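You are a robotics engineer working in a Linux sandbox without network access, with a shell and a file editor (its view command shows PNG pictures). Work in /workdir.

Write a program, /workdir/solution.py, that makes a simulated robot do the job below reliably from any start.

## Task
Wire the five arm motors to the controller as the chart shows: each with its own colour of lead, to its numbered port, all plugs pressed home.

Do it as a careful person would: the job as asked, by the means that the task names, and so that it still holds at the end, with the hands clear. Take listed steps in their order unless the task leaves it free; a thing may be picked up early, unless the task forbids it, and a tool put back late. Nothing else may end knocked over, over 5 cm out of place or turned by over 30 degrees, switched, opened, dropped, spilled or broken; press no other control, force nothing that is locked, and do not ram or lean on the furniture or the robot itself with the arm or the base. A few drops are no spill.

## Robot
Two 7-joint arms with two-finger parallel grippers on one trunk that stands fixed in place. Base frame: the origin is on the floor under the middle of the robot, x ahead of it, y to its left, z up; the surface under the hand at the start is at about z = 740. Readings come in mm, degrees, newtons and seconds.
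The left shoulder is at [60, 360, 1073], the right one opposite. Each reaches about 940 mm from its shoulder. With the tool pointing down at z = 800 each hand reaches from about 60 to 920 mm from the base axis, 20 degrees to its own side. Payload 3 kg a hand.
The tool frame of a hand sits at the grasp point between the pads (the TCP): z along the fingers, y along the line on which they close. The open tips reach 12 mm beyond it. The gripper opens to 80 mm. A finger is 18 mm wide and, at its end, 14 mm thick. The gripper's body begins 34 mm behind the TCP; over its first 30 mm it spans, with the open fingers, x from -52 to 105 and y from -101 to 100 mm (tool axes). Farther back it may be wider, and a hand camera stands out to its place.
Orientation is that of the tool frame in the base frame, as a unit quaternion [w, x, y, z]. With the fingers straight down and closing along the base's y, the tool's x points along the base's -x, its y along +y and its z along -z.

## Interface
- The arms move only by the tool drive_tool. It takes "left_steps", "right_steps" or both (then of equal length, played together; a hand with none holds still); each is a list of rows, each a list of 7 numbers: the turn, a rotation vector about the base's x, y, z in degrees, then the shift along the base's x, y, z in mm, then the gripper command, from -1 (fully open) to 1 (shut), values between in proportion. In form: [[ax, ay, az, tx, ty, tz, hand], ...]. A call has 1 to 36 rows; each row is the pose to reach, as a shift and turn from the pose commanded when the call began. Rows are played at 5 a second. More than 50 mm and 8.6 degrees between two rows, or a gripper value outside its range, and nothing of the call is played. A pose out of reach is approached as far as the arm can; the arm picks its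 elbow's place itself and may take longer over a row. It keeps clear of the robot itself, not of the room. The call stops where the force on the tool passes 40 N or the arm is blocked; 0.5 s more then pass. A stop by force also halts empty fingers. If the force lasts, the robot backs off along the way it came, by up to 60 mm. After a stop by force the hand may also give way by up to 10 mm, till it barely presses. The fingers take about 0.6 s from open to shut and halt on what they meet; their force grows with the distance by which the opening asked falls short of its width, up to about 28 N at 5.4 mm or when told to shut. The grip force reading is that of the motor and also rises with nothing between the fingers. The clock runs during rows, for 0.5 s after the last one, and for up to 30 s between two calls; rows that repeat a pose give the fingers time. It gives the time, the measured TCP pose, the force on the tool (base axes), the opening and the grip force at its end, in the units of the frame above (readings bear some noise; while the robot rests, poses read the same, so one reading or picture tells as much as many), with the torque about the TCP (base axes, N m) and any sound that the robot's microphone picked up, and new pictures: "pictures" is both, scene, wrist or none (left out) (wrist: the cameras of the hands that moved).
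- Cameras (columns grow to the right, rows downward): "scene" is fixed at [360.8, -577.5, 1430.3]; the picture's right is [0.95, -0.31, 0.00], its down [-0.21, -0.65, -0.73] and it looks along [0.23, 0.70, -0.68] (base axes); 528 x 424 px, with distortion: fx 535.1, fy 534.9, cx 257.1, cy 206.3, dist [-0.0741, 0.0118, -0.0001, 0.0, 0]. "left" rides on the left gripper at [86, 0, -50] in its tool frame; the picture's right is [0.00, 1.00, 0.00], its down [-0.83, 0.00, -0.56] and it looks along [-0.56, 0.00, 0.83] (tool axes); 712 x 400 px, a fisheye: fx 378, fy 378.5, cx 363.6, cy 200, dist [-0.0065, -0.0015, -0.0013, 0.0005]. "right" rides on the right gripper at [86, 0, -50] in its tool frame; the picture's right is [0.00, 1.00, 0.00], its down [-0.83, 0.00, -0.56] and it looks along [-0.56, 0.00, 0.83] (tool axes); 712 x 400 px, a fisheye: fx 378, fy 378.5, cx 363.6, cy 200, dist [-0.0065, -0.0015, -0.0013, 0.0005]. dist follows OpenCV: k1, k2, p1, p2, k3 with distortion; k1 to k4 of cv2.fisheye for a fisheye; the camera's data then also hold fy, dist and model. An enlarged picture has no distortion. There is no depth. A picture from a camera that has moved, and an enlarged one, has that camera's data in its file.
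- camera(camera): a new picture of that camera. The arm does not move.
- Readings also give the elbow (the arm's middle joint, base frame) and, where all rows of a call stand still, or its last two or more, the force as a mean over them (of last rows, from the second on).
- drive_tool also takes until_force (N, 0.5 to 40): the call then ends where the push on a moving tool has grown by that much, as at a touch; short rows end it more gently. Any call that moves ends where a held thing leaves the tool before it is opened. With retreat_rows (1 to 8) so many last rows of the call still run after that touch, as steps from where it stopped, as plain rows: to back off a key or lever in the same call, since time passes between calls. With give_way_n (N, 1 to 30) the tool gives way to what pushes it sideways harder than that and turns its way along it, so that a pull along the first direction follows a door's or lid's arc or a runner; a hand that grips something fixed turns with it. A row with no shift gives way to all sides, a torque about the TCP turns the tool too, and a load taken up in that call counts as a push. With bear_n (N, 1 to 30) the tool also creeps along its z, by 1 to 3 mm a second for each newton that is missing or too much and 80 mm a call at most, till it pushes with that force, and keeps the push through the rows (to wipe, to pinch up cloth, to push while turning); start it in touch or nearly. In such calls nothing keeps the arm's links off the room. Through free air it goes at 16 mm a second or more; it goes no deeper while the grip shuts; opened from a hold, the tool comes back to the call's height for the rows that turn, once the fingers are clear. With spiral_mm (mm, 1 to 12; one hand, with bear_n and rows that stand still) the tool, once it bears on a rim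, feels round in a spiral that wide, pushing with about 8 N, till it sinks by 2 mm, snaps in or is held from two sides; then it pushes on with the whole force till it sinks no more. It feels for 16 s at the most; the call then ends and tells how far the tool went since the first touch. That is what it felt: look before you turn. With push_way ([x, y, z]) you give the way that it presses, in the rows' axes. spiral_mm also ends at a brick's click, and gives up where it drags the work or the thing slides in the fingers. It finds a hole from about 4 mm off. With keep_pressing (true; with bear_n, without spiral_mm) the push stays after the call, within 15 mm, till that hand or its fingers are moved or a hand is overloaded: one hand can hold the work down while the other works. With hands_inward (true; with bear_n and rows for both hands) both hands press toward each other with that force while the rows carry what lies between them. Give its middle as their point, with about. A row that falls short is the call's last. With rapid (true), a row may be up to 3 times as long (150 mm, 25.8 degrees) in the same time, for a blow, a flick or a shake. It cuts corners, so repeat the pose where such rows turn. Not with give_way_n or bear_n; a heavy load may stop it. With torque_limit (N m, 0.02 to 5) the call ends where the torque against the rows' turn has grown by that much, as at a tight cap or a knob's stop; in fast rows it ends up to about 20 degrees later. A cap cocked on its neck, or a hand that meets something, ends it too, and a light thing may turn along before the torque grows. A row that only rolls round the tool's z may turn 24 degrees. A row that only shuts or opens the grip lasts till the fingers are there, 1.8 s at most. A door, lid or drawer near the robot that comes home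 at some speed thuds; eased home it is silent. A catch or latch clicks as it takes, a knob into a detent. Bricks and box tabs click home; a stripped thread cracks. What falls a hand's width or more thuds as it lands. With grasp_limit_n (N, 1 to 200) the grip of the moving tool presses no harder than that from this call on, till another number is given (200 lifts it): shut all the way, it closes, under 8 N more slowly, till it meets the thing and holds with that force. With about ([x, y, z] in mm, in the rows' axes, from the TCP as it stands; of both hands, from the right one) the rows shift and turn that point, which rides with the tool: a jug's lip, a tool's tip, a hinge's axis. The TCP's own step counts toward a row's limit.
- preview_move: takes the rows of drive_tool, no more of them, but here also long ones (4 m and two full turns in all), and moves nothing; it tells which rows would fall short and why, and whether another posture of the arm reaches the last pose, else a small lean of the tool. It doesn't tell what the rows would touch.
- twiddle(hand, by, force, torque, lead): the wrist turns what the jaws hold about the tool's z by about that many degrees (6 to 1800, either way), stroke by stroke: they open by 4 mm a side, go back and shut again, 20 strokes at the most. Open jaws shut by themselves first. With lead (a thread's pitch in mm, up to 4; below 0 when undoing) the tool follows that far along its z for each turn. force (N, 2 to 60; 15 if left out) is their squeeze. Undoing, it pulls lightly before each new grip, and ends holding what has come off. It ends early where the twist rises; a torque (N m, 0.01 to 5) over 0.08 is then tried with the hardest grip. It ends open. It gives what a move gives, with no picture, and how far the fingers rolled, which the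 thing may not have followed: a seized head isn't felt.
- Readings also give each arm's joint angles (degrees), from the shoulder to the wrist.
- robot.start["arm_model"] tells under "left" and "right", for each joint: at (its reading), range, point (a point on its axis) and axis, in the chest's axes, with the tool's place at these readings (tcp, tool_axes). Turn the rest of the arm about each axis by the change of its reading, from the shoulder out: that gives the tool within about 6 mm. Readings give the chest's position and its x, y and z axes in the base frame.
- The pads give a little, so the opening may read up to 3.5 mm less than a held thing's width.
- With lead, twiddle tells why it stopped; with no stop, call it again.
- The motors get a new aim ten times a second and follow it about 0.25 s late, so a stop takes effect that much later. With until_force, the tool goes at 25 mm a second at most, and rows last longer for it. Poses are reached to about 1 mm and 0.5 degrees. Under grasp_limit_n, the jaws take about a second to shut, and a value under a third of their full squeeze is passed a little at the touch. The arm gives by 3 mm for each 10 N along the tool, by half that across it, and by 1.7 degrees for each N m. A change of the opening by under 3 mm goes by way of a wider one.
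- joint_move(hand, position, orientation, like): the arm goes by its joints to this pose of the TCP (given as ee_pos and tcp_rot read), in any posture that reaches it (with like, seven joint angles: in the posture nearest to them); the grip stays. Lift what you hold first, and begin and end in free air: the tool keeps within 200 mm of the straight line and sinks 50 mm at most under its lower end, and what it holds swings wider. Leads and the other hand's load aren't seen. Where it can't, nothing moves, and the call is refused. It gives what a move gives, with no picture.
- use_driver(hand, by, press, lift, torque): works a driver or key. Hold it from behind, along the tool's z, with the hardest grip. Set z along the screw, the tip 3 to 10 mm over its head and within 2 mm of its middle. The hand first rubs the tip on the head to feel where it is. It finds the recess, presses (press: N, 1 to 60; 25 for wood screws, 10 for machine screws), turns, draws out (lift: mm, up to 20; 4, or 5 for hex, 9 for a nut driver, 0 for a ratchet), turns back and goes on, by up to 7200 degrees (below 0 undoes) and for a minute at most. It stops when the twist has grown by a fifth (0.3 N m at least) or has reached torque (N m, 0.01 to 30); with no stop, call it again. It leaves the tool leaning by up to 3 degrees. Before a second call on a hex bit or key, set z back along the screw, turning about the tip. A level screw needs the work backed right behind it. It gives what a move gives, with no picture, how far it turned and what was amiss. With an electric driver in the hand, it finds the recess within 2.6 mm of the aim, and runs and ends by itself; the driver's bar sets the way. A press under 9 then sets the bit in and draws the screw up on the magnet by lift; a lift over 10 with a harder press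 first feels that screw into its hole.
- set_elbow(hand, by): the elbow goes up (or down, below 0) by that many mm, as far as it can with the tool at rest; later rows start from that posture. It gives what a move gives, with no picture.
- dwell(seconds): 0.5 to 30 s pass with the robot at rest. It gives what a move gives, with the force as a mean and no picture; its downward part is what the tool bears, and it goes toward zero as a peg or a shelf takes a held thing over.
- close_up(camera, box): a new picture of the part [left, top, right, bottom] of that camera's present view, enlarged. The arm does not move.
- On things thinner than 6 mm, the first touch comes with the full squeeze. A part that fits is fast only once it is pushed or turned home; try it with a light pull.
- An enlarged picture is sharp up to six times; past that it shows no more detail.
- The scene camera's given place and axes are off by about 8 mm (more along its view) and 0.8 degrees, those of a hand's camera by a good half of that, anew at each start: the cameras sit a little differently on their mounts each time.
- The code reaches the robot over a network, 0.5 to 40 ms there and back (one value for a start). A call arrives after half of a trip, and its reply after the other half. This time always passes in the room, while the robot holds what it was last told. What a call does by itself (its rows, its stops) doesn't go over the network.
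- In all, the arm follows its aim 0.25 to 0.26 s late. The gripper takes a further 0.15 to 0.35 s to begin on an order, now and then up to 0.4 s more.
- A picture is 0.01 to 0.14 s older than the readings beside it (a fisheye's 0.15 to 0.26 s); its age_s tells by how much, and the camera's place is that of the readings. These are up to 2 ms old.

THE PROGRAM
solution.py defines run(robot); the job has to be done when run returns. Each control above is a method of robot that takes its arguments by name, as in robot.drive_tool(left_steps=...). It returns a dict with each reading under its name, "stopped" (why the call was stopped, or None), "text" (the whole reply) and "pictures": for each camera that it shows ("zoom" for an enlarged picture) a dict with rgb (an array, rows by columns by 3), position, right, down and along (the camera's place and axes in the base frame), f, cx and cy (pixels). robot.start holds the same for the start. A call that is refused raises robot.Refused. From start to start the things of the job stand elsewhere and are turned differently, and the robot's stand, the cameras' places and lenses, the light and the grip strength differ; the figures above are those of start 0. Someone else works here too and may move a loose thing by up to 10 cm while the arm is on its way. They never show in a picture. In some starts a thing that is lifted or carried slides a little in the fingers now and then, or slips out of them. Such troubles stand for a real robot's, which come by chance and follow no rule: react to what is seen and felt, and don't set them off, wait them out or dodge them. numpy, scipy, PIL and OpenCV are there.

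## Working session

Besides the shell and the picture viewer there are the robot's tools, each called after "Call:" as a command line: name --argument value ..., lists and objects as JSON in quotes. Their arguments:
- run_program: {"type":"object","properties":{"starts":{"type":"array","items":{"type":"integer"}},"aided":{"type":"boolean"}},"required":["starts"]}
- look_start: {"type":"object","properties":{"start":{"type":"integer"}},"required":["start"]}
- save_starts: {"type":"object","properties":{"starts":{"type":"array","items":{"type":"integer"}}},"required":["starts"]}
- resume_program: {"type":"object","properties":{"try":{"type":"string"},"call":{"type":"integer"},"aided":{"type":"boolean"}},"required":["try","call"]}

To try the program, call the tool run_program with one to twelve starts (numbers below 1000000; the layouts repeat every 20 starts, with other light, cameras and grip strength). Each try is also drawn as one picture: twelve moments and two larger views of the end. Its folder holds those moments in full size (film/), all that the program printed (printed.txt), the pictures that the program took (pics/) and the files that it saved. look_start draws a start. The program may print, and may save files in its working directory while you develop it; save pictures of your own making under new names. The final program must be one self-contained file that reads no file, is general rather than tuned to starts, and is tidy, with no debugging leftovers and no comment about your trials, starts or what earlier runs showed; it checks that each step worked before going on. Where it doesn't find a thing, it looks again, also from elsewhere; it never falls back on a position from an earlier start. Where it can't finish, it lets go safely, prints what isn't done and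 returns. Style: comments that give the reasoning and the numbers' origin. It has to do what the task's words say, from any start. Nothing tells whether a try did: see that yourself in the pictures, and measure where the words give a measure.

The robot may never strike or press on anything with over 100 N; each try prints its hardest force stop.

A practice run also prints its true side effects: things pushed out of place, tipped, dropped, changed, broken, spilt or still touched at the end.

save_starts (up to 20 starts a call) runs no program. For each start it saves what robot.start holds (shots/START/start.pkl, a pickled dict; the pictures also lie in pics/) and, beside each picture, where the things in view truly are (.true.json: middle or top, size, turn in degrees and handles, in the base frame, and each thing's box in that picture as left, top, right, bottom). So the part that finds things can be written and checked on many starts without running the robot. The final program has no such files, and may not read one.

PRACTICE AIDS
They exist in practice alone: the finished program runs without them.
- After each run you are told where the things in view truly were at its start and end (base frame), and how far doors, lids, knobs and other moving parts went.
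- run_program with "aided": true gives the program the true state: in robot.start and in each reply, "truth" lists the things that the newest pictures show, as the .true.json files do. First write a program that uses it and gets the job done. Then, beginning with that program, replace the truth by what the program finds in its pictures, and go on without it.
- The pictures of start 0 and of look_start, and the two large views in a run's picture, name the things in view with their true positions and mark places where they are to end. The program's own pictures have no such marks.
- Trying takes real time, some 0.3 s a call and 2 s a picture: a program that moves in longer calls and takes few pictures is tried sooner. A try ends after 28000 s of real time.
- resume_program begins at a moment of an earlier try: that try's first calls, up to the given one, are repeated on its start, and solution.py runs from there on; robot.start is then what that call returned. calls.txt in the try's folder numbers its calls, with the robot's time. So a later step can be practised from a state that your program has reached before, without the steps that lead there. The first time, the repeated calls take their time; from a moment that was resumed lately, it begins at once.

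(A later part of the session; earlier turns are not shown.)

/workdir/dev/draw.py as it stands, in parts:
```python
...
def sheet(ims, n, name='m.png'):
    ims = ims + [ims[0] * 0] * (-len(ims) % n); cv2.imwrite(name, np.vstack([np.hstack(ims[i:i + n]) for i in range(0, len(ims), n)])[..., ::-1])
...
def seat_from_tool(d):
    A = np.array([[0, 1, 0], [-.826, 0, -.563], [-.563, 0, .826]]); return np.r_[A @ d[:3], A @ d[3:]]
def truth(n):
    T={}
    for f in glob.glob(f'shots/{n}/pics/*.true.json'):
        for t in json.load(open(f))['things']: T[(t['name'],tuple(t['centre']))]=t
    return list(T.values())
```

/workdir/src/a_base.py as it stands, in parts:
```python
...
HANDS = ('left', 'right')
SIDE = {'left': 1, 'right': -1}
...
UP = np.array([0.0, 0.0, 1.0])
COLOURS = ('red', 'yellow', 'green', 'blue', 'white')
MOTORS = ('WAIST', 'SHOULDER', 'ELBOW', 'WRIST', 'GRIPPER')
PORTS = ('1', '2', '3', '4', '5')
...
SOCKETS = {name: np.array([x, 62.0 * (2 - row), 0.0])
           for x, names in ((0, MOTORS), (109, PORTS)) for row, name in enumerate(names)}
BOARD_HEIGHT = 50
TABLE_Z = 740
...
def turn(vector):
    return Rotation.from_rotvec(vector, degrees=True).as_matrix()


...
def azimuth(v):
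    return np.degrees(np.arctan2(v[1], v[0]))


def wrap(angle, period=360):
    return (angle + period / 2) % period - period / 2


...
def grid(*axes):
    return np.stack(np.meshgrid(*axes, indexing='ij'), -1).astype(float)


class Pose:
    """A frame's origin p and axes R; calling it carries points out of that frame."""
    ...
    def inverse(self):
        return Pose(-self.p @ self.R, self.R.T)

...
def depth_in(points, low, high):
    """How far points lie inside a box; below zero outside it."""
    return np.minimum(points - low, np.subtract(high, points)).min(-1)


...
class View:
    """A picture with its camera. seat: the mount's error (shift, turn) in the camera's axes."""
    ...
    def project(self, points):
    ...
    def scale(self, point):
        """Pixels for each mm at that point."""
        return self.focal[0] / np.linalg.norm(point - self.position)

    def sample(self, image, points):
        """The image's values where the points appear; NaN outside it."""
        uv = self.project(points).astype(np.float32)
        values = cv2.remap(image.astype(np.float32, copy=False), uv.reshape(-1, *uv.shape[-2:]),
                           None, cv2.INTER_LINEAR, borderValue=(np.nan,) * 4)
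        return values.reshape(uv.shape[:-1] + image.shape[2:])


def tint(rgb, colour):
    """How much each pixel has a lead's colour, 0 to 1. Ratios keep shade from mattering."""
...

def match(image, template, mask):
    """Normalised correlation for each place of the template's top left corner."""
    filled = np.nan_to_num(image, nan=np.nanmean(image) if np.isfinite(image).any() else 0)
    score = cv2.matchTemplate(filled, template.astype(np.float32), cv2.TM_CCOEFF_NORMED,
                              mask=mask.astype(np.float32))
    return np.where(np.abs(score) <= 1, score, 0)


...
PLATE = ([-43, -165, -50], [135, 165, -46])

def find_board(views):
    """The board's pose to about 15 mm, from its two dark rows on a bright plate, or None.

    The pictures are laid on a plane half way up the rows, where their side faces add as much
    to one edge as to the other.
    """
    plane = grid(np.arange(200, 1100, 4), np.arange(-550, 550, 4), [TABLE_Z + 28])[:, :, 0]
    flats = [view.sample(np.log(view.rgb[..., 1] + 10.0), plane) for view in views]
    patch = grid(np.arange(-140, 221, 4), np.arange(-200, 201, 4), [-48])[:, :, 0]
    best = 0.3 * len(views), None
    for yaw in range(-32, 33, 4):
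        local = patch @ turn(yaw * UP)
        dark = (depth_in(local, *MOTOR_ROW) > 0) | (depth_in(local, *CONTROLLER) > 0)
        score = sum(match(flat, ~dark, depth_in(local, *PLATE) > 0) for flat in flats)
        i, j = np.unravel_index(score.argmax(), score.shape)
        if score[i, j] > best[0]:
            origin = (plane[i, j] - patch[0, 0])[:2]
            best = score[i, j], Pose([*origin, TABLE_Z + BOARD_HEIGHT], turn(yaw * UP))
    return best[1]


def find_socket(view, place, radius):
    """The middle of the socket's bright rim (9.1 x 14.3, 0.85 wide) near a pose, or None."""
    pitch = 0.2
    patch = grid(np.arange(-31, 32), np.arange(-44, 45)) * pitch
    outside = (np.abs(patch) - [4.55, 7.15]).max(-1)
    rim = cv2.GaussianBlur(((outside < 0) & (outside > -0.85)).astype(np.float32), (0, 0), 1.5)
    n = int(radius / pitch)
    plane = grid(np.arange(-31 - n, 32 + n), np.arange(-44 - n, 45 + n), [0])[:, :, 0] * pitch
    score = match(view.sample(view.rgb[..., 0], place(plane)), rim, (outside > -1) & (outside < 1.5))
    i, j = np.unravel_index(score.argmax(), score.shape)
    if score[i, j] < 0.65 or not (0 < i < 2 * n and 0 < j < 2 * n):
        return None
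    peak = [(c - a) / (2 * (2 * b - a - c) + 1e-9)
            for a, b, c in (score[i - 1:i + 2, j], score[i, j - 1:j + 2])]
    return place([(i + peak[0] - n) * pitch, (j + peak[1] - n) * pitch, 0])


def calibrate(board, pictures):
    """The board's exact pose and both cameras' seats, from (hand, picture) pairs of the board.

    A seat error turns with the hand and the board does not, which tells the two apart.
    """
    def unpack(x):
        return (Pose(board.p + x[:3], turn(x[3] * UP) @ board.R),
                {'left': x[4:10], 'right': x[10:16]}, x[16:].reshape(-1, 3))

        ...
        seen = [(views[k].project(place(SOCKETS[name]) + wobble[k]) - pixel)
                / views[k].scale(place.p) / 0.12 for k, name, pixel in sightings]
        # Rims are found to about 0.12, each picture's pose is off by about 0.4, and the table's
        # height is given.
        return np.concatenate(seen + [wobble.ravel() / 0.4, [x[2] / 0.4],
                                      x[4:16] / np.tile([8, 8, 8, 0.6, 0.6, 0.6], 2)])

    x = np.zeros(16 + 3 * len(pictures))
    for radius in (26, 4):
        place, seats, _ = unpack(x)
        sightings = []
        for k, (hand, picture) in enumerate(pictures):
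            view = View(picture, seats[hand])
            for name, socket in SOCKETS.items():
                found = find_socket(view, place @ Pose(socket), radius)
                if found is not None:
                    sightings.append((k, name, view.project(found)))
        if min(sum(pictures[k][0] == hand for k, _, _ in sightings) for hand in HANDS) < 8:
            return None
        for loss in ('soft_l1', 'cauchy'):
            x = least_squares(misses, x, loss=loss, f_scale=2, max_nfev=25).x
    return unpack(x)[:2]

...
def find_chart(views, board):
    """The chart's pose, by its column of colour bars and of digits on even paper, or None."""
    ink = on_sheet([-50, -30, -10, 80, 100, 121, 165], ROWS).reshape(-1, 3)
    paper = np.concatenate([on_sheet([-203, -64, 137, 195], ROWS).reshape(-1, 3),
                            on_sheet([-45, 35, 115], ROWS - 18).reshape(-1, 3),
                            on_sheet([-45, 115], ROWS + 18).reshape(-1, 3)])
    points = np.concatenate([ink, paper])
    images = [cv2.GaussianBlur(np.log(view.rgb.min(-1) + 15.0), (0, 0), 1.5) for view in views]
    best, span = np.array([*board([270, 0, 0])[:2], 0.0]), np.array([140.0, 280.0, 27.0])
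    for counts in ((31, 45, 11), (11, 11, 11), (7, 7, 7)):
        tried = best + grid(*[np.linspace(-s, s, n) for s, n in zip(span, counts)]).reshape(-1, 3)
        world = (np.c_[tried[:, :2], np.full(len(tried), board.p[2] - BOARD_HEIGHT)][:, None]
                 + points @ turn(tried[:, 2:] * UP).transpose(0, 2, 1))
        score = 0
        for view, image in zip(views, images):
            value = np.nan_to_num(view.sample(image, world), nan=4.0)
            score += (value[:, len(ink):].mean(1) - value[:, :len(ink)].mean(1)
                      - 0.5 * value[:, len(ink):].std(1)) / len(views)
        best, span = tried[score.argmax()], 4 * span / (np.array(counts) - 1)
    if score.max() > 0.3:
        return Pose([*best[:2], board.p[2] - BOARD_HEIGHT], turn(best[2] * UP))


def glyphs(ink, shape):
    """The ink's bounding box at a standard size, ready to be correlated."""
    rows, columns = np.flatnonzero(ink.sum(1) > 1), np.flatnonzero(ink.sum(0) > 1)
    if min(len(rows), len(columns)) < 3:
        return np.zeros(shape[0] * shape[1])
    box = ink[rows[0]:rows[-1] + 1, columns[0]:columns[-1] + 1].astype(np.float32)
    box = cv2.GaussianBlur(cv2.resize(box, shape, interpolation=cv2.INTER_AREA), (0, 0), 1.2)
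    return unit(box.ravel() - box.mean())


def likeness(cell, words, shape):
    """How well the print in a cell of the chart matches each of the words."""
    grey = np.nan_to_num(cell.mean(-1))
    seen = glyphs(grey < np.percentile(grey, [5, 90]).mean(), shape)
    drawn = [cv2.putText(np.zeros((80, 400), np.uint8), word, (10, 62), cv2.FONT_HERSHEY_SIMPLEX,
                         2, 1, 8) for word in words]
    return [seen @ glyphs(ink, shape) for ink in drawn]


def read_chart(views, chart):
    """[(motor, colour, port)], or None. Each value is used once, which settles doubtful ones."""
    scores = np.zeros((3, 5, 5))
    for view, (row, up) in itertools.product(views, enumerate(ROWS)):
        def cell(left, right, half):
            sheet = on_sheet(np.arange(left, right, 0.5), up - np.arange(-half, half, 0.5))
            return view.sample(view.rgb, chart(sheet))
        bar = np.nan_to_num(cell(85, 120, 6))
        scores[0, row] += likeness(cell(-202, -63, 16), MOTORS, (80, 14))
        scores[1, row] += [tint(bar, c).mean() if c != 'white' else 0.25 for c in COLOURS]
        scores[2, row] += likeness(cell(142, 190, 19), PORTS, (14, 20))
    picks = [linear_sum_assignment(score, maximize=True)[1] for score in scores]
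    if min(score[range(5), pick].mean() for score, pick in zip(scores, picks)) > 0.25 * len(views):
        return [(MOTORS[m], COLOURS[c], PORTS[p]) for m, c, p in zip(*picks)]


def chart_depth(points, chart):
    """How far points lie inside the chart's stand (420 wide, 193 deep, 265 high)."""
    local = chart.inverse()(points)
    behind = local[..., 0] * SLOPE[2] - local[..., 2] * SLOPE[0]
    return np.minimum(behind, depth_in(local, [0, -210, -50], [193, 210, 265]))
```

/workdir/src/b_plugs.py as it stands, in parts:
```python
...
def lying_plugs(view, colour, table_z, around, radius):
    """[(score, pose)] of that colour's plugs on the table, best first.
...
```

View /workdir/m.png

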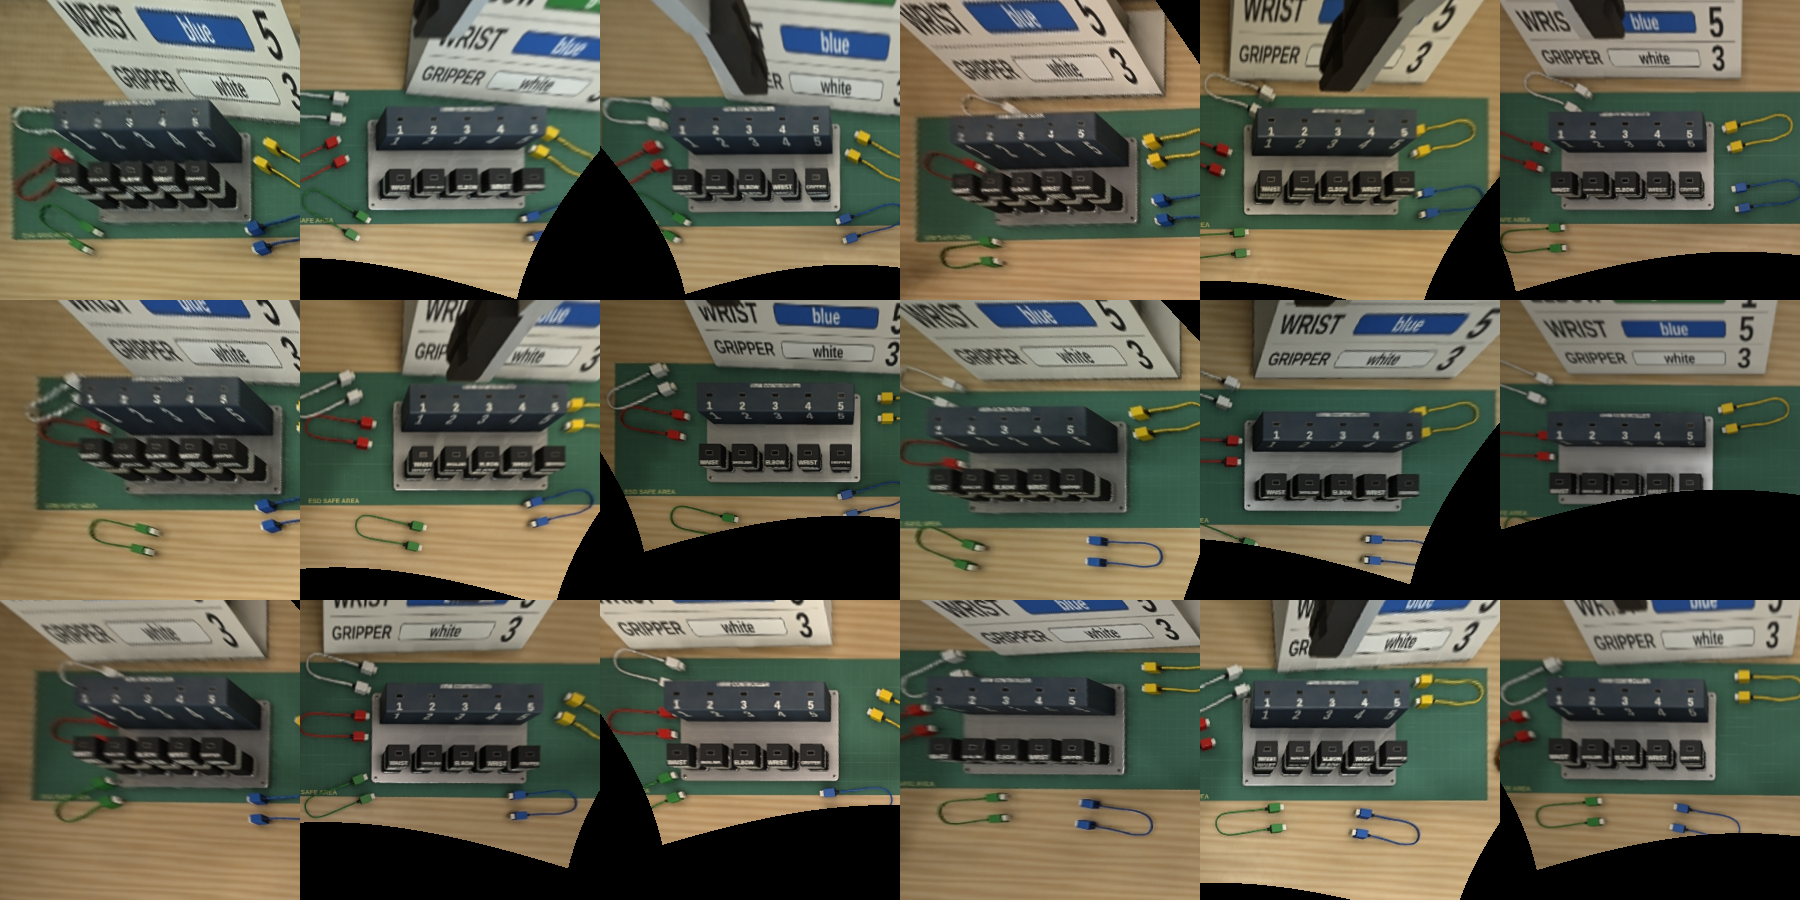

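```bash
cd /workdir; python - <<'E'
s=open('src/a_base.py').read()
a=s.index('def find_board'); b=s.index('def find_socket')
s=s[:a]+'''def search(points, rate, middle, span, steps):
    """The best rated upright pose for a pattern of points, and its rating.

    middle and span are x, y and yaw, steps the first grid's; finer grids follow round the best.
    """
    best, span, steps = (np.array(v, float) for v in (middle, span, steps))
    for _ in range(3):
        tried = best + grid(*map(np.arange, -span, span + 1e-6, steps)).reshape(-1, 3)
        turned = points @ turn(tried[:, 2:] * UP).transpose(0, 2, 1)
        score = np.nan_to_num(rate(turned + (tried * [1, 1, 0])[:, None]), nan=-1)
        best, span, steps = tried[score.argmax()], 2 * steps, steps / 3
    return Pose(best * [1, 1, 0], turn(best[2] * UP)), score.max()


def find_board(views):
    """The board's pose to about 15 mm, or None: two rows whose tops are dark in every view."""
    rows = 62 * np.arange(-2, 3)
    parts = [grid([-8, 11], np.r_[rows - 13, rows + 13], [0]), grid([86, 127], np.linspace(-141, 141, 6), [0]),
             grid([26], rows, [0]), grid([-8, 8], [-154, 154], [0]),
             grid([150], rows, [0]), grid([92, 120], [-157, 157], [0])]
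    parts = [part.reshape(-1, 3) + (TABLE_Z + BOARD_HEIGHT) * UP for part in parts]
    cuts = np.cumsum([len(part) for part in parts])[:-1]
    images = []
    for view in views:
        _, g, b = np.moveaxis(cv2.GaussianBlur(view.rgb, (0, 0), 1.5) + 10.0, -1, 0)
        images.append(np.log(np.minimum(g, 130)) + 2 * np.clip(1 - b / g, 0, 0.25))  # the mat counts as light

    def rate(world):
        light = np.fmax.reduce([view.sample(image, world) for view, image in zip(views, images)])
        motors, ports, *around = (part.mean(1) for part in np.split(light, cuts, 1))
        contrast = np.array(around) - [motors, motors, ports, ports]
        return (contrast.mean(0) + contrast.min(0)) / 2

    place, score = search(np.concatenate(parts), rate, [600, 0, 0], [204, 300, 30], [12, 12, 6])
    if score > 0.4:
        return place + (TABLE_Z + BOARD_HEIGHT) * UP


'''+s[b:]
a=s.index('    points = np.concatenate([ink, paper])'); b=s.index('def glyphs')
s=s[:a]+'''    images = [cv2.GaussianBlur(np.log(view.rgb.min(-1) + 15.0), (0, 0), 1.5) for view in views]

    def rate(world):
        light = np.array([view.sample(image, world) for view, image in zip(views, images)])
        dark, even = np.split(np.nan_to_num(light, nan=4.0), [len(ink)], -1)
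        return (even.mean(-1) - dark.mean(-1) - 0.5 * even.std(-1)).mean(0)

    table = (board.p[2] - BOARD_HEIGHT) * UP
    place, score = search(np.concatenate([ink, paper]) + table, rate,
                          [*board([270, 0, 0])[:2], 0], [140, 276, 30], [10, 12, 6])
    if score > 0.3:
        return place + table


'''+s[b:]
s=s.replace('''    drawn = [cv2.putText(np.zeros((80, 400), np.uint8), word, (10, 62), cv2.FONT_HERSHEY_SIMPLEX,
                         2, 1, 8) for word in words]
''','''    # The chart's letters have no serifs, but its 1 has a foot.
    drawn = [cv2.putText(np.zeros((80, 400), np.uint8), word, (10, 62),
                         cv2.FONT_HERSHEY_COMPLEX if word == '1' else cv2.FONT_HERSHEY_SIMPLEX,
                         2, 1, 7) for word in words]
''')
open('src/a_base.py','w').write(s)
E
cat > dev/t.py <<'E'
for f in ('src/a_base.py','src/b_plugs.py','dev/draw.py'): exec(open(f).read())
B={}
S0=search
def search(*a):
    r=S0(*a); print(round(float(r[1]),2),end=' '); return r
L0=linear_sum_assignment
def linear_sum_assignment(s,maximize):
    v=sorted(s[range(5),p].sum() for p in itertools.permutations(range(5))); print(f'[{v[-1]/5:.2f} {v[-1]-v[-2]:.2f}]',end=' '); return L0(s,maximize=True)
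for n in range(20):
    s=pickle.load(open(f'shots/{n}/start.pkl','rb')); V=[View(s['pictures'][h]) for h in HANDS]
    t0=time.process_time(); b=find_board(V); t1=time.process_time()
    if b is None: print(n,None); continue
    sc=[View(s['pictures']['scene'])]
    c=find_chart(sc,b); t2=time.process_time(); ch=[t for t in truth(n) if 'chart' in t['name']]
    rd=c and read_chart(sc,c)
    print(n,b.p[:2],round(azimuth(b.R[:,0])),round(t1-t0,1),round(t2-t1,1),c and (c([96.5,0,0])[:2],round(azimuth(c.R[:,0])-90)),rd and ' '.join(m[:2]+k[0]+p for m,k,p in rd))
    B[n]=b.p,c and (c.p,c.R)
pickle.dump(B,open('dev/boards.pkl','wb'))
for run in ['004_start0','004_start20']:
    V=pickle.load(open(f'runs/{run}/views.pkl','rb')); pics=[(v['hand'],v) for v in V if 'model' not in v]; print([(h[0],v['f']) for h,v in pics][:4])
    t0=time.process_time(); b,seats=calibrate(Pose([590,50,790],turn([0,0,3])),pics); np.set_printoptions(precision=2); print(b.p,azimuth(b.R[:,0]),seats,time.process_time()-t0)
print(seat_from_tool(np.array([-2.36,.48,.81,-.05,.09,-.22])),seat_from_tool(np.array([.89,1.5,-8.72,.04,-.22,.04])))
E
python dev/t.py
```

```text
0.61 0.92 [0.38 0.16] [0.85 0.96] [0.72 0.24] 0 [576.   34.7] -1 0.9 0.3 (array([846.9, -41.6]), -91) WAr2 SHy4 ELg1 WRb5 GRw3
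0.53 0.88 [0.84 0.29] [0.85 0.91] [0.85 0.75] 1 [581.3 -13.3] -1 0.3 0.3 (array([ 861.7, -135.9]), -96) WAr2 SHy4 ELg1 WRb5 GRw3
0.64 0.82 [0.16 0.02] [0.85 1.00] [0.79 0.49] 2 [586.7  29.3] 0 0.3 0.2 (array([890.2, -62.4]), -79) None
0.48 0.88 [0.84 0.31] [0.85 1.00] [0.85 0.73] 3 [616.  -54.7] -1 0.3 0.2 (array([ 950.4, -118.2]), -82) WAr2 SHy4 ELg1 WRb5 GRw3
0.51 0.83 [0.32 0.03] [0.85 1.00] [0.85 0.73] 4 [589.3   6.7] -5 0.7 0.3 (array([ 863.6, -103.6]), -99) WAr2 SHy4 ELg1 WRb5 GRw3
0.56 0.73 [0.42 0.20] [0.79 0.75] [0.44 0.08] 5 [576.   42.7] -1 0.3 0.2 (array([884.3,  -7.5]), -95) WAr2 SHy4 ELg3 WRb5 GRw1
0.54 0.72 [0.77 0.27] [0.85 0.98] [0.82 0.59] 6 [569.3 -76. ] 1 0.3 0.2 (array([ 904.5, -106.5]), -93) WAr2 SHy4 ELg1 WRb5 GRw3
0.6 0.7 [0.49 0.27] [0.78 0.70] [0.41 0.12] 7 [565.3  16. ] -1 0.3 0.2 (array([ 890.6, -116.3]), -92) WAr5 SHy4 ELg1 WRb2 GRw3
0.51 0.89 [0.83 0.31] [0.85 0.98] [0.86 0.70] 8 [621.3 -54.7] -2 0.9 0.3 (array([ 927.6, -130.1]), -92) WAr2 SHy4 ELg1 WRb5 GRw3
0.64 0.83 [0.84 0.32] [0.85 0.97] [0.71 0.01] 9 [570.7  33.3] 1 0.3 0.3 (array([924.9,  -9.9]), -89) WAr2 SHy4 ELg1 WRb5 GRw3
0.49 0.89 [0.85 0.33] [0.85 0.98] [0.86 0.68] 10 [574.7 -49.3] 0 0.3 0.2 (array([871.1, -91.1]), -89) WAr2 SHy4 ELg1 WRb5 GRw3
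0.5 0.87 [0.80 0.28] [0.85 1.00] [0.86 0.70] 11 [620. -20.] 5 0.3 0.7 (array([902. , -73.1]), -91) WAr2 SHy4 ELg1 WRb5 GRw3
0.49 0.82 [0.74 0.27] [0.85 1.00] [0.87 0.82] 12 [625.3 -42.7] 5 0.3 0.2 (array([964.3,   7.5]), -91) WAr2 SHy4 ELg1 WRb5 GRw3
0.55 0.77 [0.67 0.25] [0.85 1.00] [0.74 0.28] 13 [581.3  50.7] -1 0.3 0.2 (array([879.7, -31.7]), -80) WAr3 SHy4 ELg1 WRb5 GRw2
0.56 0.83 [0.80 0.28] [0.85 1.00] [0.80 0.56] 14 [568. -36.] 1 0.3 0.2 (array([ 887.8, -127.7]), -81) WAr2 SHy4 ELg1 WRb5 GRw3
0.47 0.74 [0.36 0.03] [0.85 0.99] [0.65 0.21] 15 [574.7  24. ] 1 0.3 0.8 (array([904.5,  -6.3]), -81) WAr2 GRy4 ELg1 WRb5 SHw3
0.49 0.79 [0.66 0.31] [0.85 0.98] [0.70 0.11] 16 [570.7  60. ] 2 0.3 0.3 (array([883.5, -50.4]), -103) WAr2 SHy4 ELg1 WRb5 GRw3
0.45 0.79 [0.82 0.30] [0.85 1.00] [0.63 0.14] 17 [618.7  24. ] 2 0.3 0.2 (array([964.8, -66.3]), -87) WAr3 SHy4 ELg1 WRb5 GRw2
0.51 0.85 [0.81 0.30] [0.85 1.00] [0.77 0.38] 18 [629.3  38.7] 0 0.3 0.2 (array([966.8, -43.5]), -87) WAr2 SHy4 ELg1 WRb5 GRw3
0.56 0.77 [0.71 0.19] [0.85 1.00] [0.63 0.29] 19 [578.7  45.3] 0 0.4 0.3 (array([937. , 150.3]), -85) WAr2 SHy4 ELg1 WRb5 GRw3
[('l', 858.2), ('l', 948.1), ('l', 857.3), ('l', 792.5)]Traceback (most recent call last):
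  File "/workdir/dev/t.py", line 21, in <module>
    t0=time.process_time(); b,seats=calibrate(Pose([590,50,790],turn([0,0,3])),pics); np.set_printoptions(precision=2); print(b.p,azimuth(b.R[:,0]),seats,time.process_time()-t0)
                            ^^^^^^^
TypeError: cannot unpack non-iterable NoneType object
```

```bash
cd /workdir; cat > dev/t.py <<'E'
for f in ('src/a_base.py','src/b_plugs.py','dev/draw.py'): exec(open(f).read())
ims=[]; B=pickle.load(open('dev/boards.pkl','rb'))
for n in (7,14,15,16):
    s=pickle.load(open(f'shots/{n}/start.pkl','rb')); c=np.r_[580,round((B[n][0][1]-40)/50)*50+40,790]
    if n==7: c[1]=-10
    if n==14: c[1]=-60
    plane = c+grid(np.arange(-100, 200, 1), np.arange(-220, 220, 1), [0])[:, :, 0]; L=[]
    for k in ('left','right'):
        v=View(s['pictures'][k]); im=np.nan_to_num(v.sample(v.rgb,plane)).astype(np.uint8)
        for q in SOCKETS.values(): cv2.circle(im,(int(q[1])+220,int(q[0])+100),2,(255,0,255),-1)
        ims.append(im[::-1,::-1])
        _, g, b = np.moveaxis(cv2.GaussianBlur(v.rgb, (0, 0), 1.5) + 10.0, -1, 0); L.append(v.sample(np.log(np.minimum(g, 130)) + 2 * np.clip(1 - b / g, 0, 0.25),plane))
    ims.append(np.dstack([np.clip(np.nan_to_num(np.fmax(*L)-3.5)*130,0,255).astype(np.uint8)[::-1,::-1]]*3))
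sheet(ims,3)
E
python dev/t.py
```

```text
(no output)
```

View /workdir/m.png

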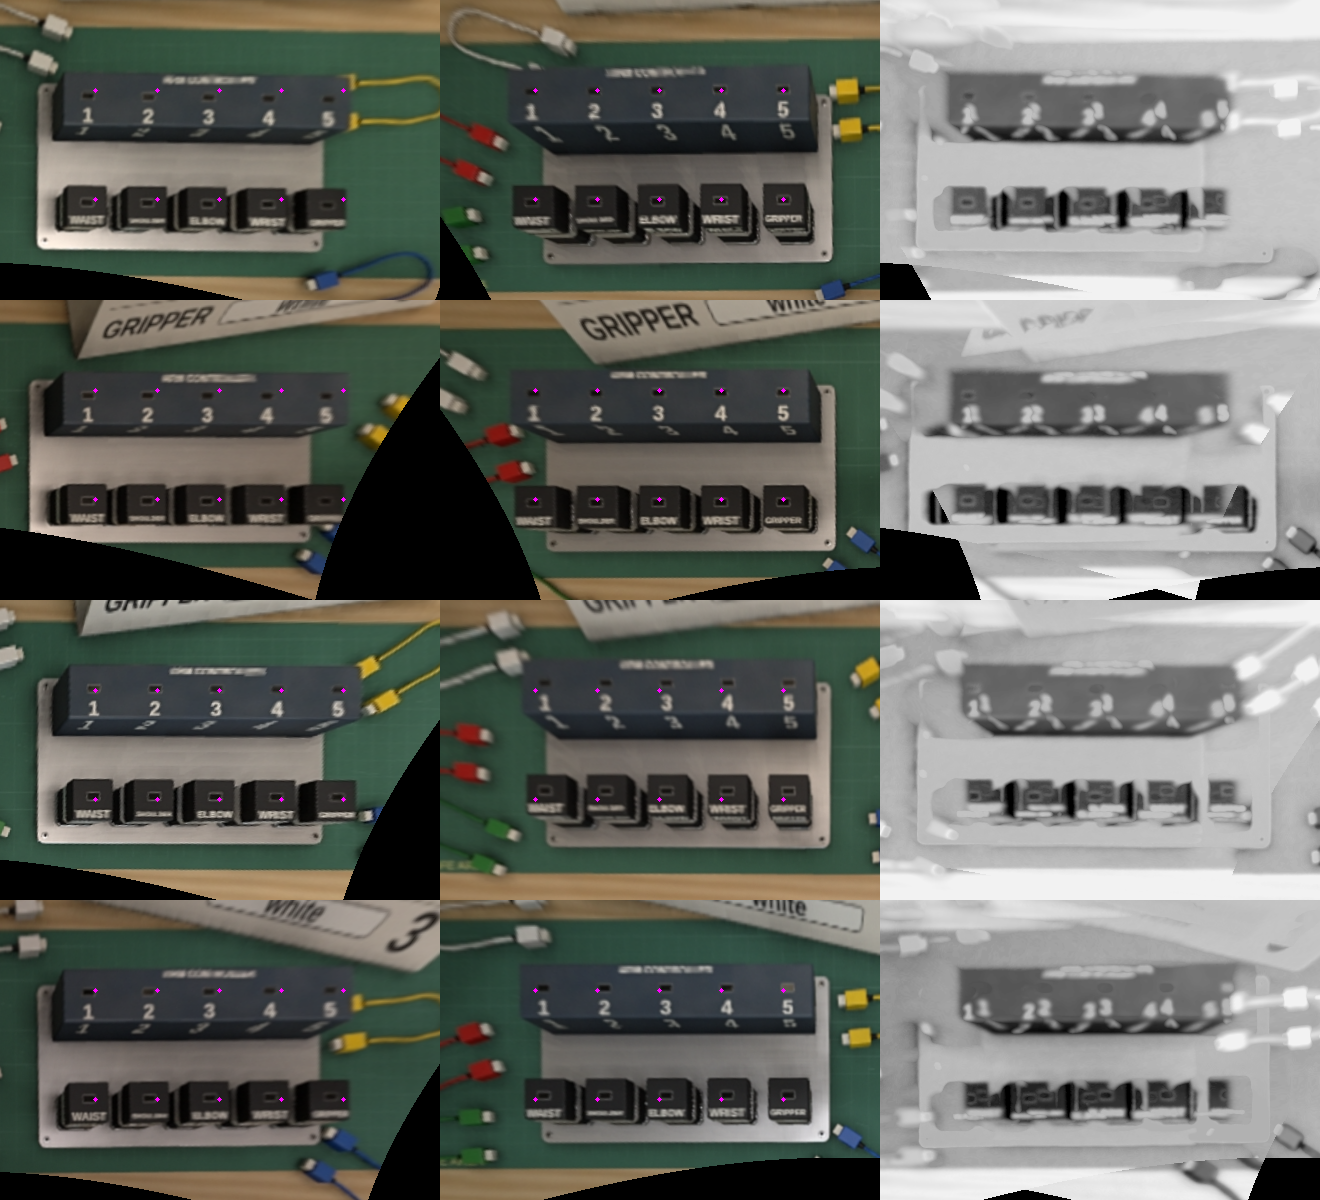

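```bash
cd /workdir; python - <<'E'
s=open('src/a_base.py').read()
a=s.index('def find_board'); b=s.index('def find_socket')
s=s[:a]+'''def find_board(views):
    """The board's pose to about 15 mm, or None: two rows whose tops are dark in every view."""
    rows = 62 * np.arange(-2, 3)
    # Pairs of points inside and outside an edge, off the print: both rears and both ends.
    edges = [(grid([7], rows), grid([28], rows)), (grid([118], rows), grid([146], rows))]
    edges += [(grid([-4, 6, 104, 113, 122], [134 * end]), grid([-4, 6, 104, 113, 122], [160 * end]))
              for end in (-1, 1)]
    points = np.c_[np.concatenate([side.reshape(5, 2) for edge in edges for side in edge]),
                   np.full(40, TABLE_Z + BOARD_HEIGHT)]
    images = []
    for view in views:
        _, g, b = np.moveaxis(view.rgb + 10.0, -1, 0)
        light = np.log(np.clip(g, 55, 120)) + 2 * np.clip(1 - b / g, 0.05, 0.25)  # the mat counts as light
        images.append(cv2.GaussianBlur(light, (0, 0), 4))

    def rate(world):
        light = np.fmax.reduce([view.sample(image, world) for view, image in zip(views, images)])
        contrast = np.diff(light.reshape(-1, 4, 2, 5), axis=2)[:, :, 0]
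        return contrast.mean((1, 2)) - 0.5 * contrast.std((1, 2))

    place, score = search(points, rate, [600, 0, 0], [204, 300, 30], [12, 12, 6])
    if score > 0.2:
        return place + (TABLE_Z + BOARD_HEIGHT) * UP


'''+s[b:]
a=s.index('    picks = [linear_sum'); b=s.index('def chart_depth')
s=s[:a]+'''    picks = [linear_sum_assignment(score, maximize=True)[1] for score in scores]
    if min(score[range(5), pick].min() for score, pick in zip(scores, picks)) > 0.2:
        return [(MOTORS[m], COLOURS[c], PORTS[p]) for m, c, p in zip(*picks)]


'''+s[b:]
open('src/a_base.py','w').write(s)
E
cat > dev/t.py <<'E'
for f in ('src/a_base.py','src/b_plugs.py','dev/draw.py'): exec(open(f).read())
B={}
S0=search
def search(*a):
    r=S0(*a); print(round(float(r[1]),2),end=' '); return r
for n in range(20):
    s=pickle.load(open(f'shots/{n}/start.pkl','rb')); V=[View(s['pictures'][h]) for h in HANDS]
    t0=time.process_time(); b=find_board(V); t1=time.process_time()
    if b is None: print(n,None); continue
    print(n,b.p[:2],round(azimuth(b.R[:,0])),round(t1-t0,1))
for run in ['004_start0','004_start20']:
    V=pickle.load(open(f'runs/{run}/views.pkl','rb')); pics=[(v['hand'],v) for v in V if 'model' not in v]
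    for h,p in pics[:24:3]:
        v=View(p); print(h,v.position,v.scale(np.array([640,40,790.])).round(1),[ (n,(lambda f:f[:2])(f)) for n,q in SOCKETS.items() if (f:=find_socket(v,Pose([581,40,790])@Pose(q),20)) is not None])
E
python dev/t.py
```

```text
0.45 0 [580.  36.] -1 1.0
0.37 1 [578.7 -12. ] -1 0.3
0.5 2 [586.7  30.7] 0 0.3
0.46 3 [626.7 -57.3] -1 0.3
0.39 4 [576.  -0.] -1 0.3
0.52 5 [574.7  41.3] -1 0.3
0.44 6 [577.3 -62.7] 1 0.4
0.47 7 [574.7   2.7] -1 0.2
0.38 8 [624.  -53.3] -1 0.2
0.52 9 [577.3  44. ] -2 0.2
0.37 10 [581.3 -49.3] 2 0.2
0.35 11 [629.3  -6.7] -1 0.2
0.39 12 [636.  -10.7] 0 0.2
0.4 13 [585.3  45.3] -1 0.2
0.38 14 [577.3 -62.7] 1 0.6
0.37 15 [581.3  37.3] -1 0.2
0.33 16 [584.  40.] 0 0.2
0.36 17 [632.  48.] -1 0.2
0.34 18 [626.7  38.7] -2 0.2
0.47 19 [577.3  45.3] 0 0.2
left [499.3  92.3 980.6] 3.5 [('SHOULDER', array([578.9, 100.8])), ('ELBOW', array([578.8,  38.6])), ('WRIST', array([578.6, -23.7])), ('2', array([688.3, 100.4])), ('3', array([688.2,  38.2])), ('4', array([688. , -24.1])), ('5', array([687.9, -86.4]))]
left [570.6 121.7 956.7] 4.0 [('SHOULDER', array([579. , 100.7])), ('ELBOW', array([578.8,  38.1])), ('2', array([689. , 100.3])), ('4', array([688.8, -25. ]))]
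left [605.7 166.2 963.6] 4.0 [('ELBOW', array([578.7,  40.4])), ('WRIST', array([578.5, -22.2])), ('3', array([688.4,  40.2])), ('4', array([688.3, -22.2])), ('5', array([688.1, -84.7]))]
left [592.6  -4.6 962.7] 4.6 [('WRIST', array([580.3, -24.3])), ('3', array([690.2,  37.6])), ('4', array([690. , -24.8]))]
right [503.6 -26.5 980.8] 3.5 [('4', array([681.4, -23.8])), ('5', array([681.5, -83. ]))]
right [567.7 -56.9 953.3] 3.8 []
right [ 605.3 -101.5  964.9] 3.8 []
right [592.4  69.6 961.7] 4.8 []
left [502.9  91.8 980.7] 3.6 [('SHOULDER', array([579. ,  92.9])), ('ELBOW', array([578.8,  31.3])), ('WRIST', array([578.6, -30.5])), ('2', array([687.1,  92.3])), ('3', array([687.2,  30.7])), ('4', array([687.1, -31.1])), ('5', array([687.1, -93. ]))]
left [568.  123.7 956.3] 3.9 [('SHOULDER', array([579.5,  93.5])), ('ELBOW', array([579.3,  31.6])), ('2', array([688.1,  93.1])), ('4', array([688.2, -31. ]))]
left [606.5 164.3 964.1] 4.1 [('ELBOW', array([571.6,  38.8])), ('WRIST', array([571.3, -23.1])), ('GRIPPER', array([571. , -85.3])), ('2', array([680.1, 100.4])), ('3', array([679.9,  38.8])), ('4', array([679.7, -23. ])), ('5', array([679.6, -84.9]))]
left [593.3  -5.1 963.6] 4.6 [('ELBOW', array([587.8,  33.8])), ('WRIST', array([587.5, -27.6])), ('3', array([695.8,  33.4])), ('4', array([695.6, -28.1]))]
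right [502.4 -28.4 980.7] 3.5 [('WRIST', array([573.4, -26.3])), ('GRIPPER', array([573.9, -91.6])), ('4', array([687.6, -25.6])), ('5', array([688.3, -90.8]))]
right [566.7 -58.3 954.4] 3.8 [('GRIPPER', array([575.2, -90.9])), ('5', array([692.7, -90. ]))]
right [606.6 -99.3 963.5] 3.9 [('GRIPPER', array([579.7, -93.8])), ('4', array([695.6, -27.3])), ('5', array([696.1, -93.2]))]
right [592.3  69.7 963.2] 4.8 [('WRIST', array([571.8, -23.4])), ('GRIPPER', array([572.3, -89.6])), ('4', array([687.8, -22.2])), ('5', array([688.4, -88.2]))]
```

```bash
cd /workdir; python - <<'E'
s=open('src/a_base.py').read()
a=s.index('def match('); b=s.index('# ----',a)
s=s[:a]+s[b:]
a=s.index('def find_socket'); b=s.index('def calibrate')
s=s[:a]+'''def find_socket(view, place, radius, sizes=(1,)):
    """The middle of a socket's bright rim (9.1 x 14.3, 0.85 wide) near a pose, or None."""
    pitch = 0.25
    n = int(radius / pitch)
    plane = grid(np.arange(-26 - n, 27 + n), np.arange(-37 - n, 38 + n), [0])[:, :, 0] * pitch
    flat = view.sample(view.rgb[..., 0], place(plane))
    if np.isnan(flat).mean() > 0.6:
        return None
    scores = []
    for size in sizes:
        outside = (np.abs(plane[n:-n, n:-n, :2]) / size - [4.55, 7.15]).max(-1)
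        rim = np.clip(1.4 - np.abs(outside + 0.425) / 0.5, 0, 1).astype(np.float32)
        score = cv2.matchTemplate(np.nan_to_num(flat), rim, cv2.TM_CCOEFF_NORMED,
                                  mask=((outside > -1) & (outside < 1.5)).astype(np.float32))
        scores.append(np.where(np.abs(score) < 0.999, score, 0))
    score = max(scores, key=np.max)
    i, j = np.unravel_index(score.argmax(), score.shape)
    if score[i, j] < 0.65 or not (0 < i < 2 * n and 0 < j < 2 * n):
        return None
    peak = [(c - a) / (2 * (2 * b - a - c) + 1e-9)
            for a, b, c in (score[i - 1:i + 2, j], score[i, j - 1:j + 2])]
    return place([(i + peak[0] - n) * pitch, (j + peak[1] - n) * pitch, 0])


'''+s[b:]
s=s.replace("    for radius in (26, 4):\n","    # At first a camera may sit 12 mm too high or low, which changes a rim's size by 6 %.\n    for radius, sizes in ((26, (0.95, 1, 1.05)), (4, (1,))):\n").replace("place @ Pose(socket), radius)","place @ Pose(socket), radius, sizes)")
open('src/a_base.py','w').write(s)
E
cat > dev/t.py <<'E'
for f in ('src/a_base.py','src/b_plugs.py','dev/draw.py'): exec(open(f).read())
np.set_printoptions(precision=2)
LS=least_squares
def least_squares(f,x,**k):
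    r=LS(f,x,**k); print('   ',len(r.fun),np.percentile(abs(r.fun),[50,90,100]),r.nfev); return r
for run in ['004_start0','004_start20']:
    V=pickle.load(open(f'runs/{run}/views.pkl','rb')); pics=[(v['hand'],v) for v in V if 'model' not in v]
    for k in (0,1):
        t0=time.process_time(); b,seats=calibrate(Pose([590,50,790],turn([0,0,2])),pics[k::3]); print(b.p,azimuth(b.R[:,0]).round(2),seats,time.process_time()-t0)
print(seat_from_tool(np.array([-2.36,.48,.81,-.05,.09,-.22])),seat_from_tool(np.array([.89,1.5,-8.72,.04,-.22,.04])))
E
python dev/t.py
cat > dev/t3.py <<'E'
for f in ('src/a_base.py','src/b_plugs.py','dev/draw.py'): exec(open(f).read())
B=pickle.load(open('dev/boards.pkl','rb')); ims=[]; st={c:[] for c in COLOURS}; t0=time.process_time(); N=0
for n in range(20):
    s=pickle.load(open(f'shots/{n}/start.pkl','rb')); T=truth(n); board=Pose(B[n][0]); chart=B[n][1] and Pose(*B[n][1])
    for h in HANDS:
        v=View(s['pictures'][h])
        for c in COLOURS:
            F=lying_plugs(v,c,740,[620,SIDE[h]*150],350); N+=1
            P=[t for t in T if t['name']==c+' plug']
            for sc,q in F:
                t=min(P,key=lambda t:np.linalg.norm(q([0,0,-8])-t['centre'])); d=np.linalg.norm(q([0,0,-8])-t['centre'])
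                nose=t['yaw']+(-90 if c in('red','green','white') else 90); e=wrap(azimuth(q.R[:,2])-nose)
                inside=depth_in(board.inverse()(q.p)*[1,1,0]-[0,0,48],*PLATE)>-5 or chart_depth(q.p+[0,0,1],chart)>0
                if d<22: st[c].append((sc,e,np.linalg.norm(q.p-v.position)))
                elif not inside: print('false',n,h,c,q.p.round(),round(sc,2))
            for t in P:
                u=v.project(np.array(t['centre'],float))
                if 25<u[0]<687 and 25<u[1]<290 and t['centre'][1]*SIDE[h]>60 and not any(np.linalg.norm(q([0,0,-8])-t['centre'])<22 for _,q in F):
                    print('miss',n,h,c,t['centre']); a=cv2.getRectSubPix(v.rgb,(50,50),tuple(map(float,u))); m=cv2.getRectSubPix(tint(v.rgb,c),(50,50),tuple(map(float,u)))
                    ims.append(cv2.resize(np.hstack([a,np.dstack([(m*255).astype(np.uint8)]*3)]),None,fx=3,fy=3))
for c,L in st.items():
    L=np.array(L); print(c,len(L),'score',np.percentile(L[:,0],[0,10,50]).round(2).tolist(),'yaw err',np.percentile(abs(L[:,1]),[50,90,100]))
print((time.process_time()-t0)/N)
if ims: sheet(ims,5)
E
python dev/t3.py
```

```text
    95 [0.23 1.17 5.35] 25
    95 [0.12 0.42 0.94] 15
    97 [0.15 0.44 0.94] 4
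    97 [0.14 0.44 0.94] 3
[580.67  39.76 789.95] -0.06 {'left': array([ 0.53,  1.4 ,  1.79,  0.02,  0.15, -0.09]), 'right': array([ 0.57,  3.48, -7.55, -0.29,  0.08,  0.07])} 9.829857533999999
    105 [0.1  0.31 0.94] 25
    105 [0.1  0.31 0.94] 4
    105 [0.1  0.34 0.94] 7
    105 [0.1  0.34 0.94] 3
[580.66  39.73 789.95] -0.08 {'left': array([ 0.67,  1.48,  1.82,  0.04,  0.12, -0.07]), 'right': array([ 0.65,  3.59, -7.52, -0.27,  0.06,  0.09])} 10.727409697999999
    101 [0.22 0.7  2.24] 25
    101 [0.17 0.61 1.69] 8
    105 [0.21 0.74 1.68] 5
    105 [0.19 0.74 1.68] 4
[580.66  39.65 789.88] -0.04 {'left': array([ 7.58,  2.04, -0.65,  0.09,  0.37, -0.03]), 'right': array([ 3.49,  2.73, 13.47, -0.21,  0.09,  0.48])} 10.075514816000002
    101 [0.34 1.36 5.27] 25
    101 [0.14 0.51 1.69] 12
    99 [0.17 0.52 1.69] 4
    99 [0.16 0.52 1.69] 3
[580.68  39.72 789.85] -0.1 {'left': array([ 7.79,  1.92, -0.54,  0.04,  0.31, -0.01]), 'right': array([ 4.06,  2.91, 13.55, -0.17, -0.06,  0.5 ])} 11.039695256999998
[ 0.48  1.49  2.    0.09  0.17 -0.15] [ 1.5   4.17 -7.7  -0.22 -0.06  0.01]
false 0 left white [ 955. -193.  746.] 1.21
false 0 left white [ 681. -138.  746.] 1.01
false 0 left white [739. -20. 746.] 0.98
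false 0 right white [ 940. -408.  746.] 1.47
false 0 right white [ 952. -493.  746.] 0.93
false 1 left white [753. -48. 746.] 1.05
false 1 left white [794. 317. 746.] 0.86
false 1 right white [ 808. -495.  746.] 1.42
false 1 right white [595. 157. 746.] 1.34
false 1 right white [759.  23. 746.] 1.04
false 2 right white [954. 176. 746.] 1.34
false 2 right white [908. 165. 746.] 1.23
false 3 left white [ 780. -108.  746.] 0.96
false 3 right white [805. -33. 746.] 0.97
false 4 right white [ 871. -343.  746.] 1.08
false 4 right white [ 659. -398.  746.] 0.42
false 5 left green [783. 189. 746.] 1.16
false 5 left green [767.  76. 746.] 0.56
false 5 left green [767. 102. 746.] 0.54
false 5 left green [512. -91. 746.] 0.51
false 5 left green [695. 230. 746.] 0.46
false 5 left green [ 500. -170.  746.] 0.44
false 5 left white [ 709. -141.  746.] 1.13
false 5 left white [751. -37. 746.] 0.98
false 5 right white [ 917. -497.  746.] 1.33
false 6 left white [745. -98. 746.] 1.01
false 6 left white [491. 164. 746.] 0.65
false 6 right white [743. -41. 746.] 1.06
false 7 left white [729. -24. 746.] 0.98
false 7 left white [ 691. -158.  746.] 0.98
false 7 right white [ 964. -481.  746.] 1.49
false 7 right white [ 881. -483.  746.] 1.47
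false 7 right white [753.  21. 746.] 0.99
false 7 right white [752.  75. 746.] 0.91
false 8 left white [ 762. -103.  746.] 1.1
false 8 left white [762. -32. 746.] 1.08
false 8 left white [800. -90. 746.] 0.89
false 8 right white [ 972. -498.  746.] 1.54
false 9 left white [497. 236. 746.] 0.92
false 10 left white [969.  20. 746.] 1.14
false 10 left white [747. -87. 746.] 1.03
false 10 right white [572. 139. 746.] 1.33
false 10 right white [745. -20. 746.] 1.13
false 11 left white [783. -54. 746.] 0.97
false 11 right white [802.  31. 746.] 0.97
false 11 right white [ 693. -394.  746.] 0.75
false 11 right white [533. -26. 746.] 0.6
false 12 right white [619. 163. 746.] 1.17
false 12 right white [802.  32. 746.] 1.07
false 13 left white [ 709. -130.  746.] 1.0
false 13 left white [743.  -4. 746.] 0.96
false 13 right white [908. 203. 746.] 1.32
false 13 right white [727.  69. 746.] 1.2
false 13 right white [730.  28. 746.] 1.08
false 13 right white [722. 124. 746.] 1.05
false 13 right white [ 601. -325.  746.] 0.78
false 14 left white [971. -24. 746.] 1.27
false 14 left white [722. -85. 746.] 1.04
false 14 right white [960. 153. 746.] 1.51
false 14 right white [954.  89. 746.] 1.5
false 14 right white [969. 173. 746.] 1.27
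false 14 right white [946. 153. 746.] 1.04
false 15 right white [757.  64. 746.] 1.04
false 15 right white [718. -77. 746.] 1.03
false 16 left green [ 968. -194.  746.] 1.04
false 17 left white [ 770. -124.  746.] 1.17
false 17 left white [772.  17. 746.] 1.08
false 17 left white [811.  31. 746.] 1.03
false 17 right white [ 961. -507.  746.] 1.33
false 17 right white [ 976. -433.  746.] 1.21
false 17 right white [807.  59. 746.] 1.13
false 17 right white [769. -68. 746.] 1.09
false 18 left white [ 769. -142.  746.] 0.89
false 18 right white [797.  72. 746.] 1.03
false 18 right white [802. 102. 746.] 0.94
false 18 right white [ 693. -345.  746.] 0.6
false 18 right white [ 529. -490.  746.] 0.58
false 18 right white [ 592. -365.  746.] 0.48
false 18 right white [ 715. -362.  746.] 0.43
false 18 right white [ 781. -449.  746.] 0.36
false 19 left yellow [ 656. -191.  746.] 1.05
red 53 score [1.11, 1.53, 1.91] yaw err [  3.1   7.6 178.3]
yellow 54 score [0.95, 1.11, 1.87] yaw err [  3.8  75.1 165.6]
green 39 score [0.55, 1.36, 1.79] yaw err [  1.9   4.8 167. ]
blue 46 score [1.15, 1.47, 1.85] yaw err [  2.1 152.9 163. ]
white 56 score [1.2, 1.35, 1.91] yaw err [ 10.7 137.2 170.5]
0.14934994209000002
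```

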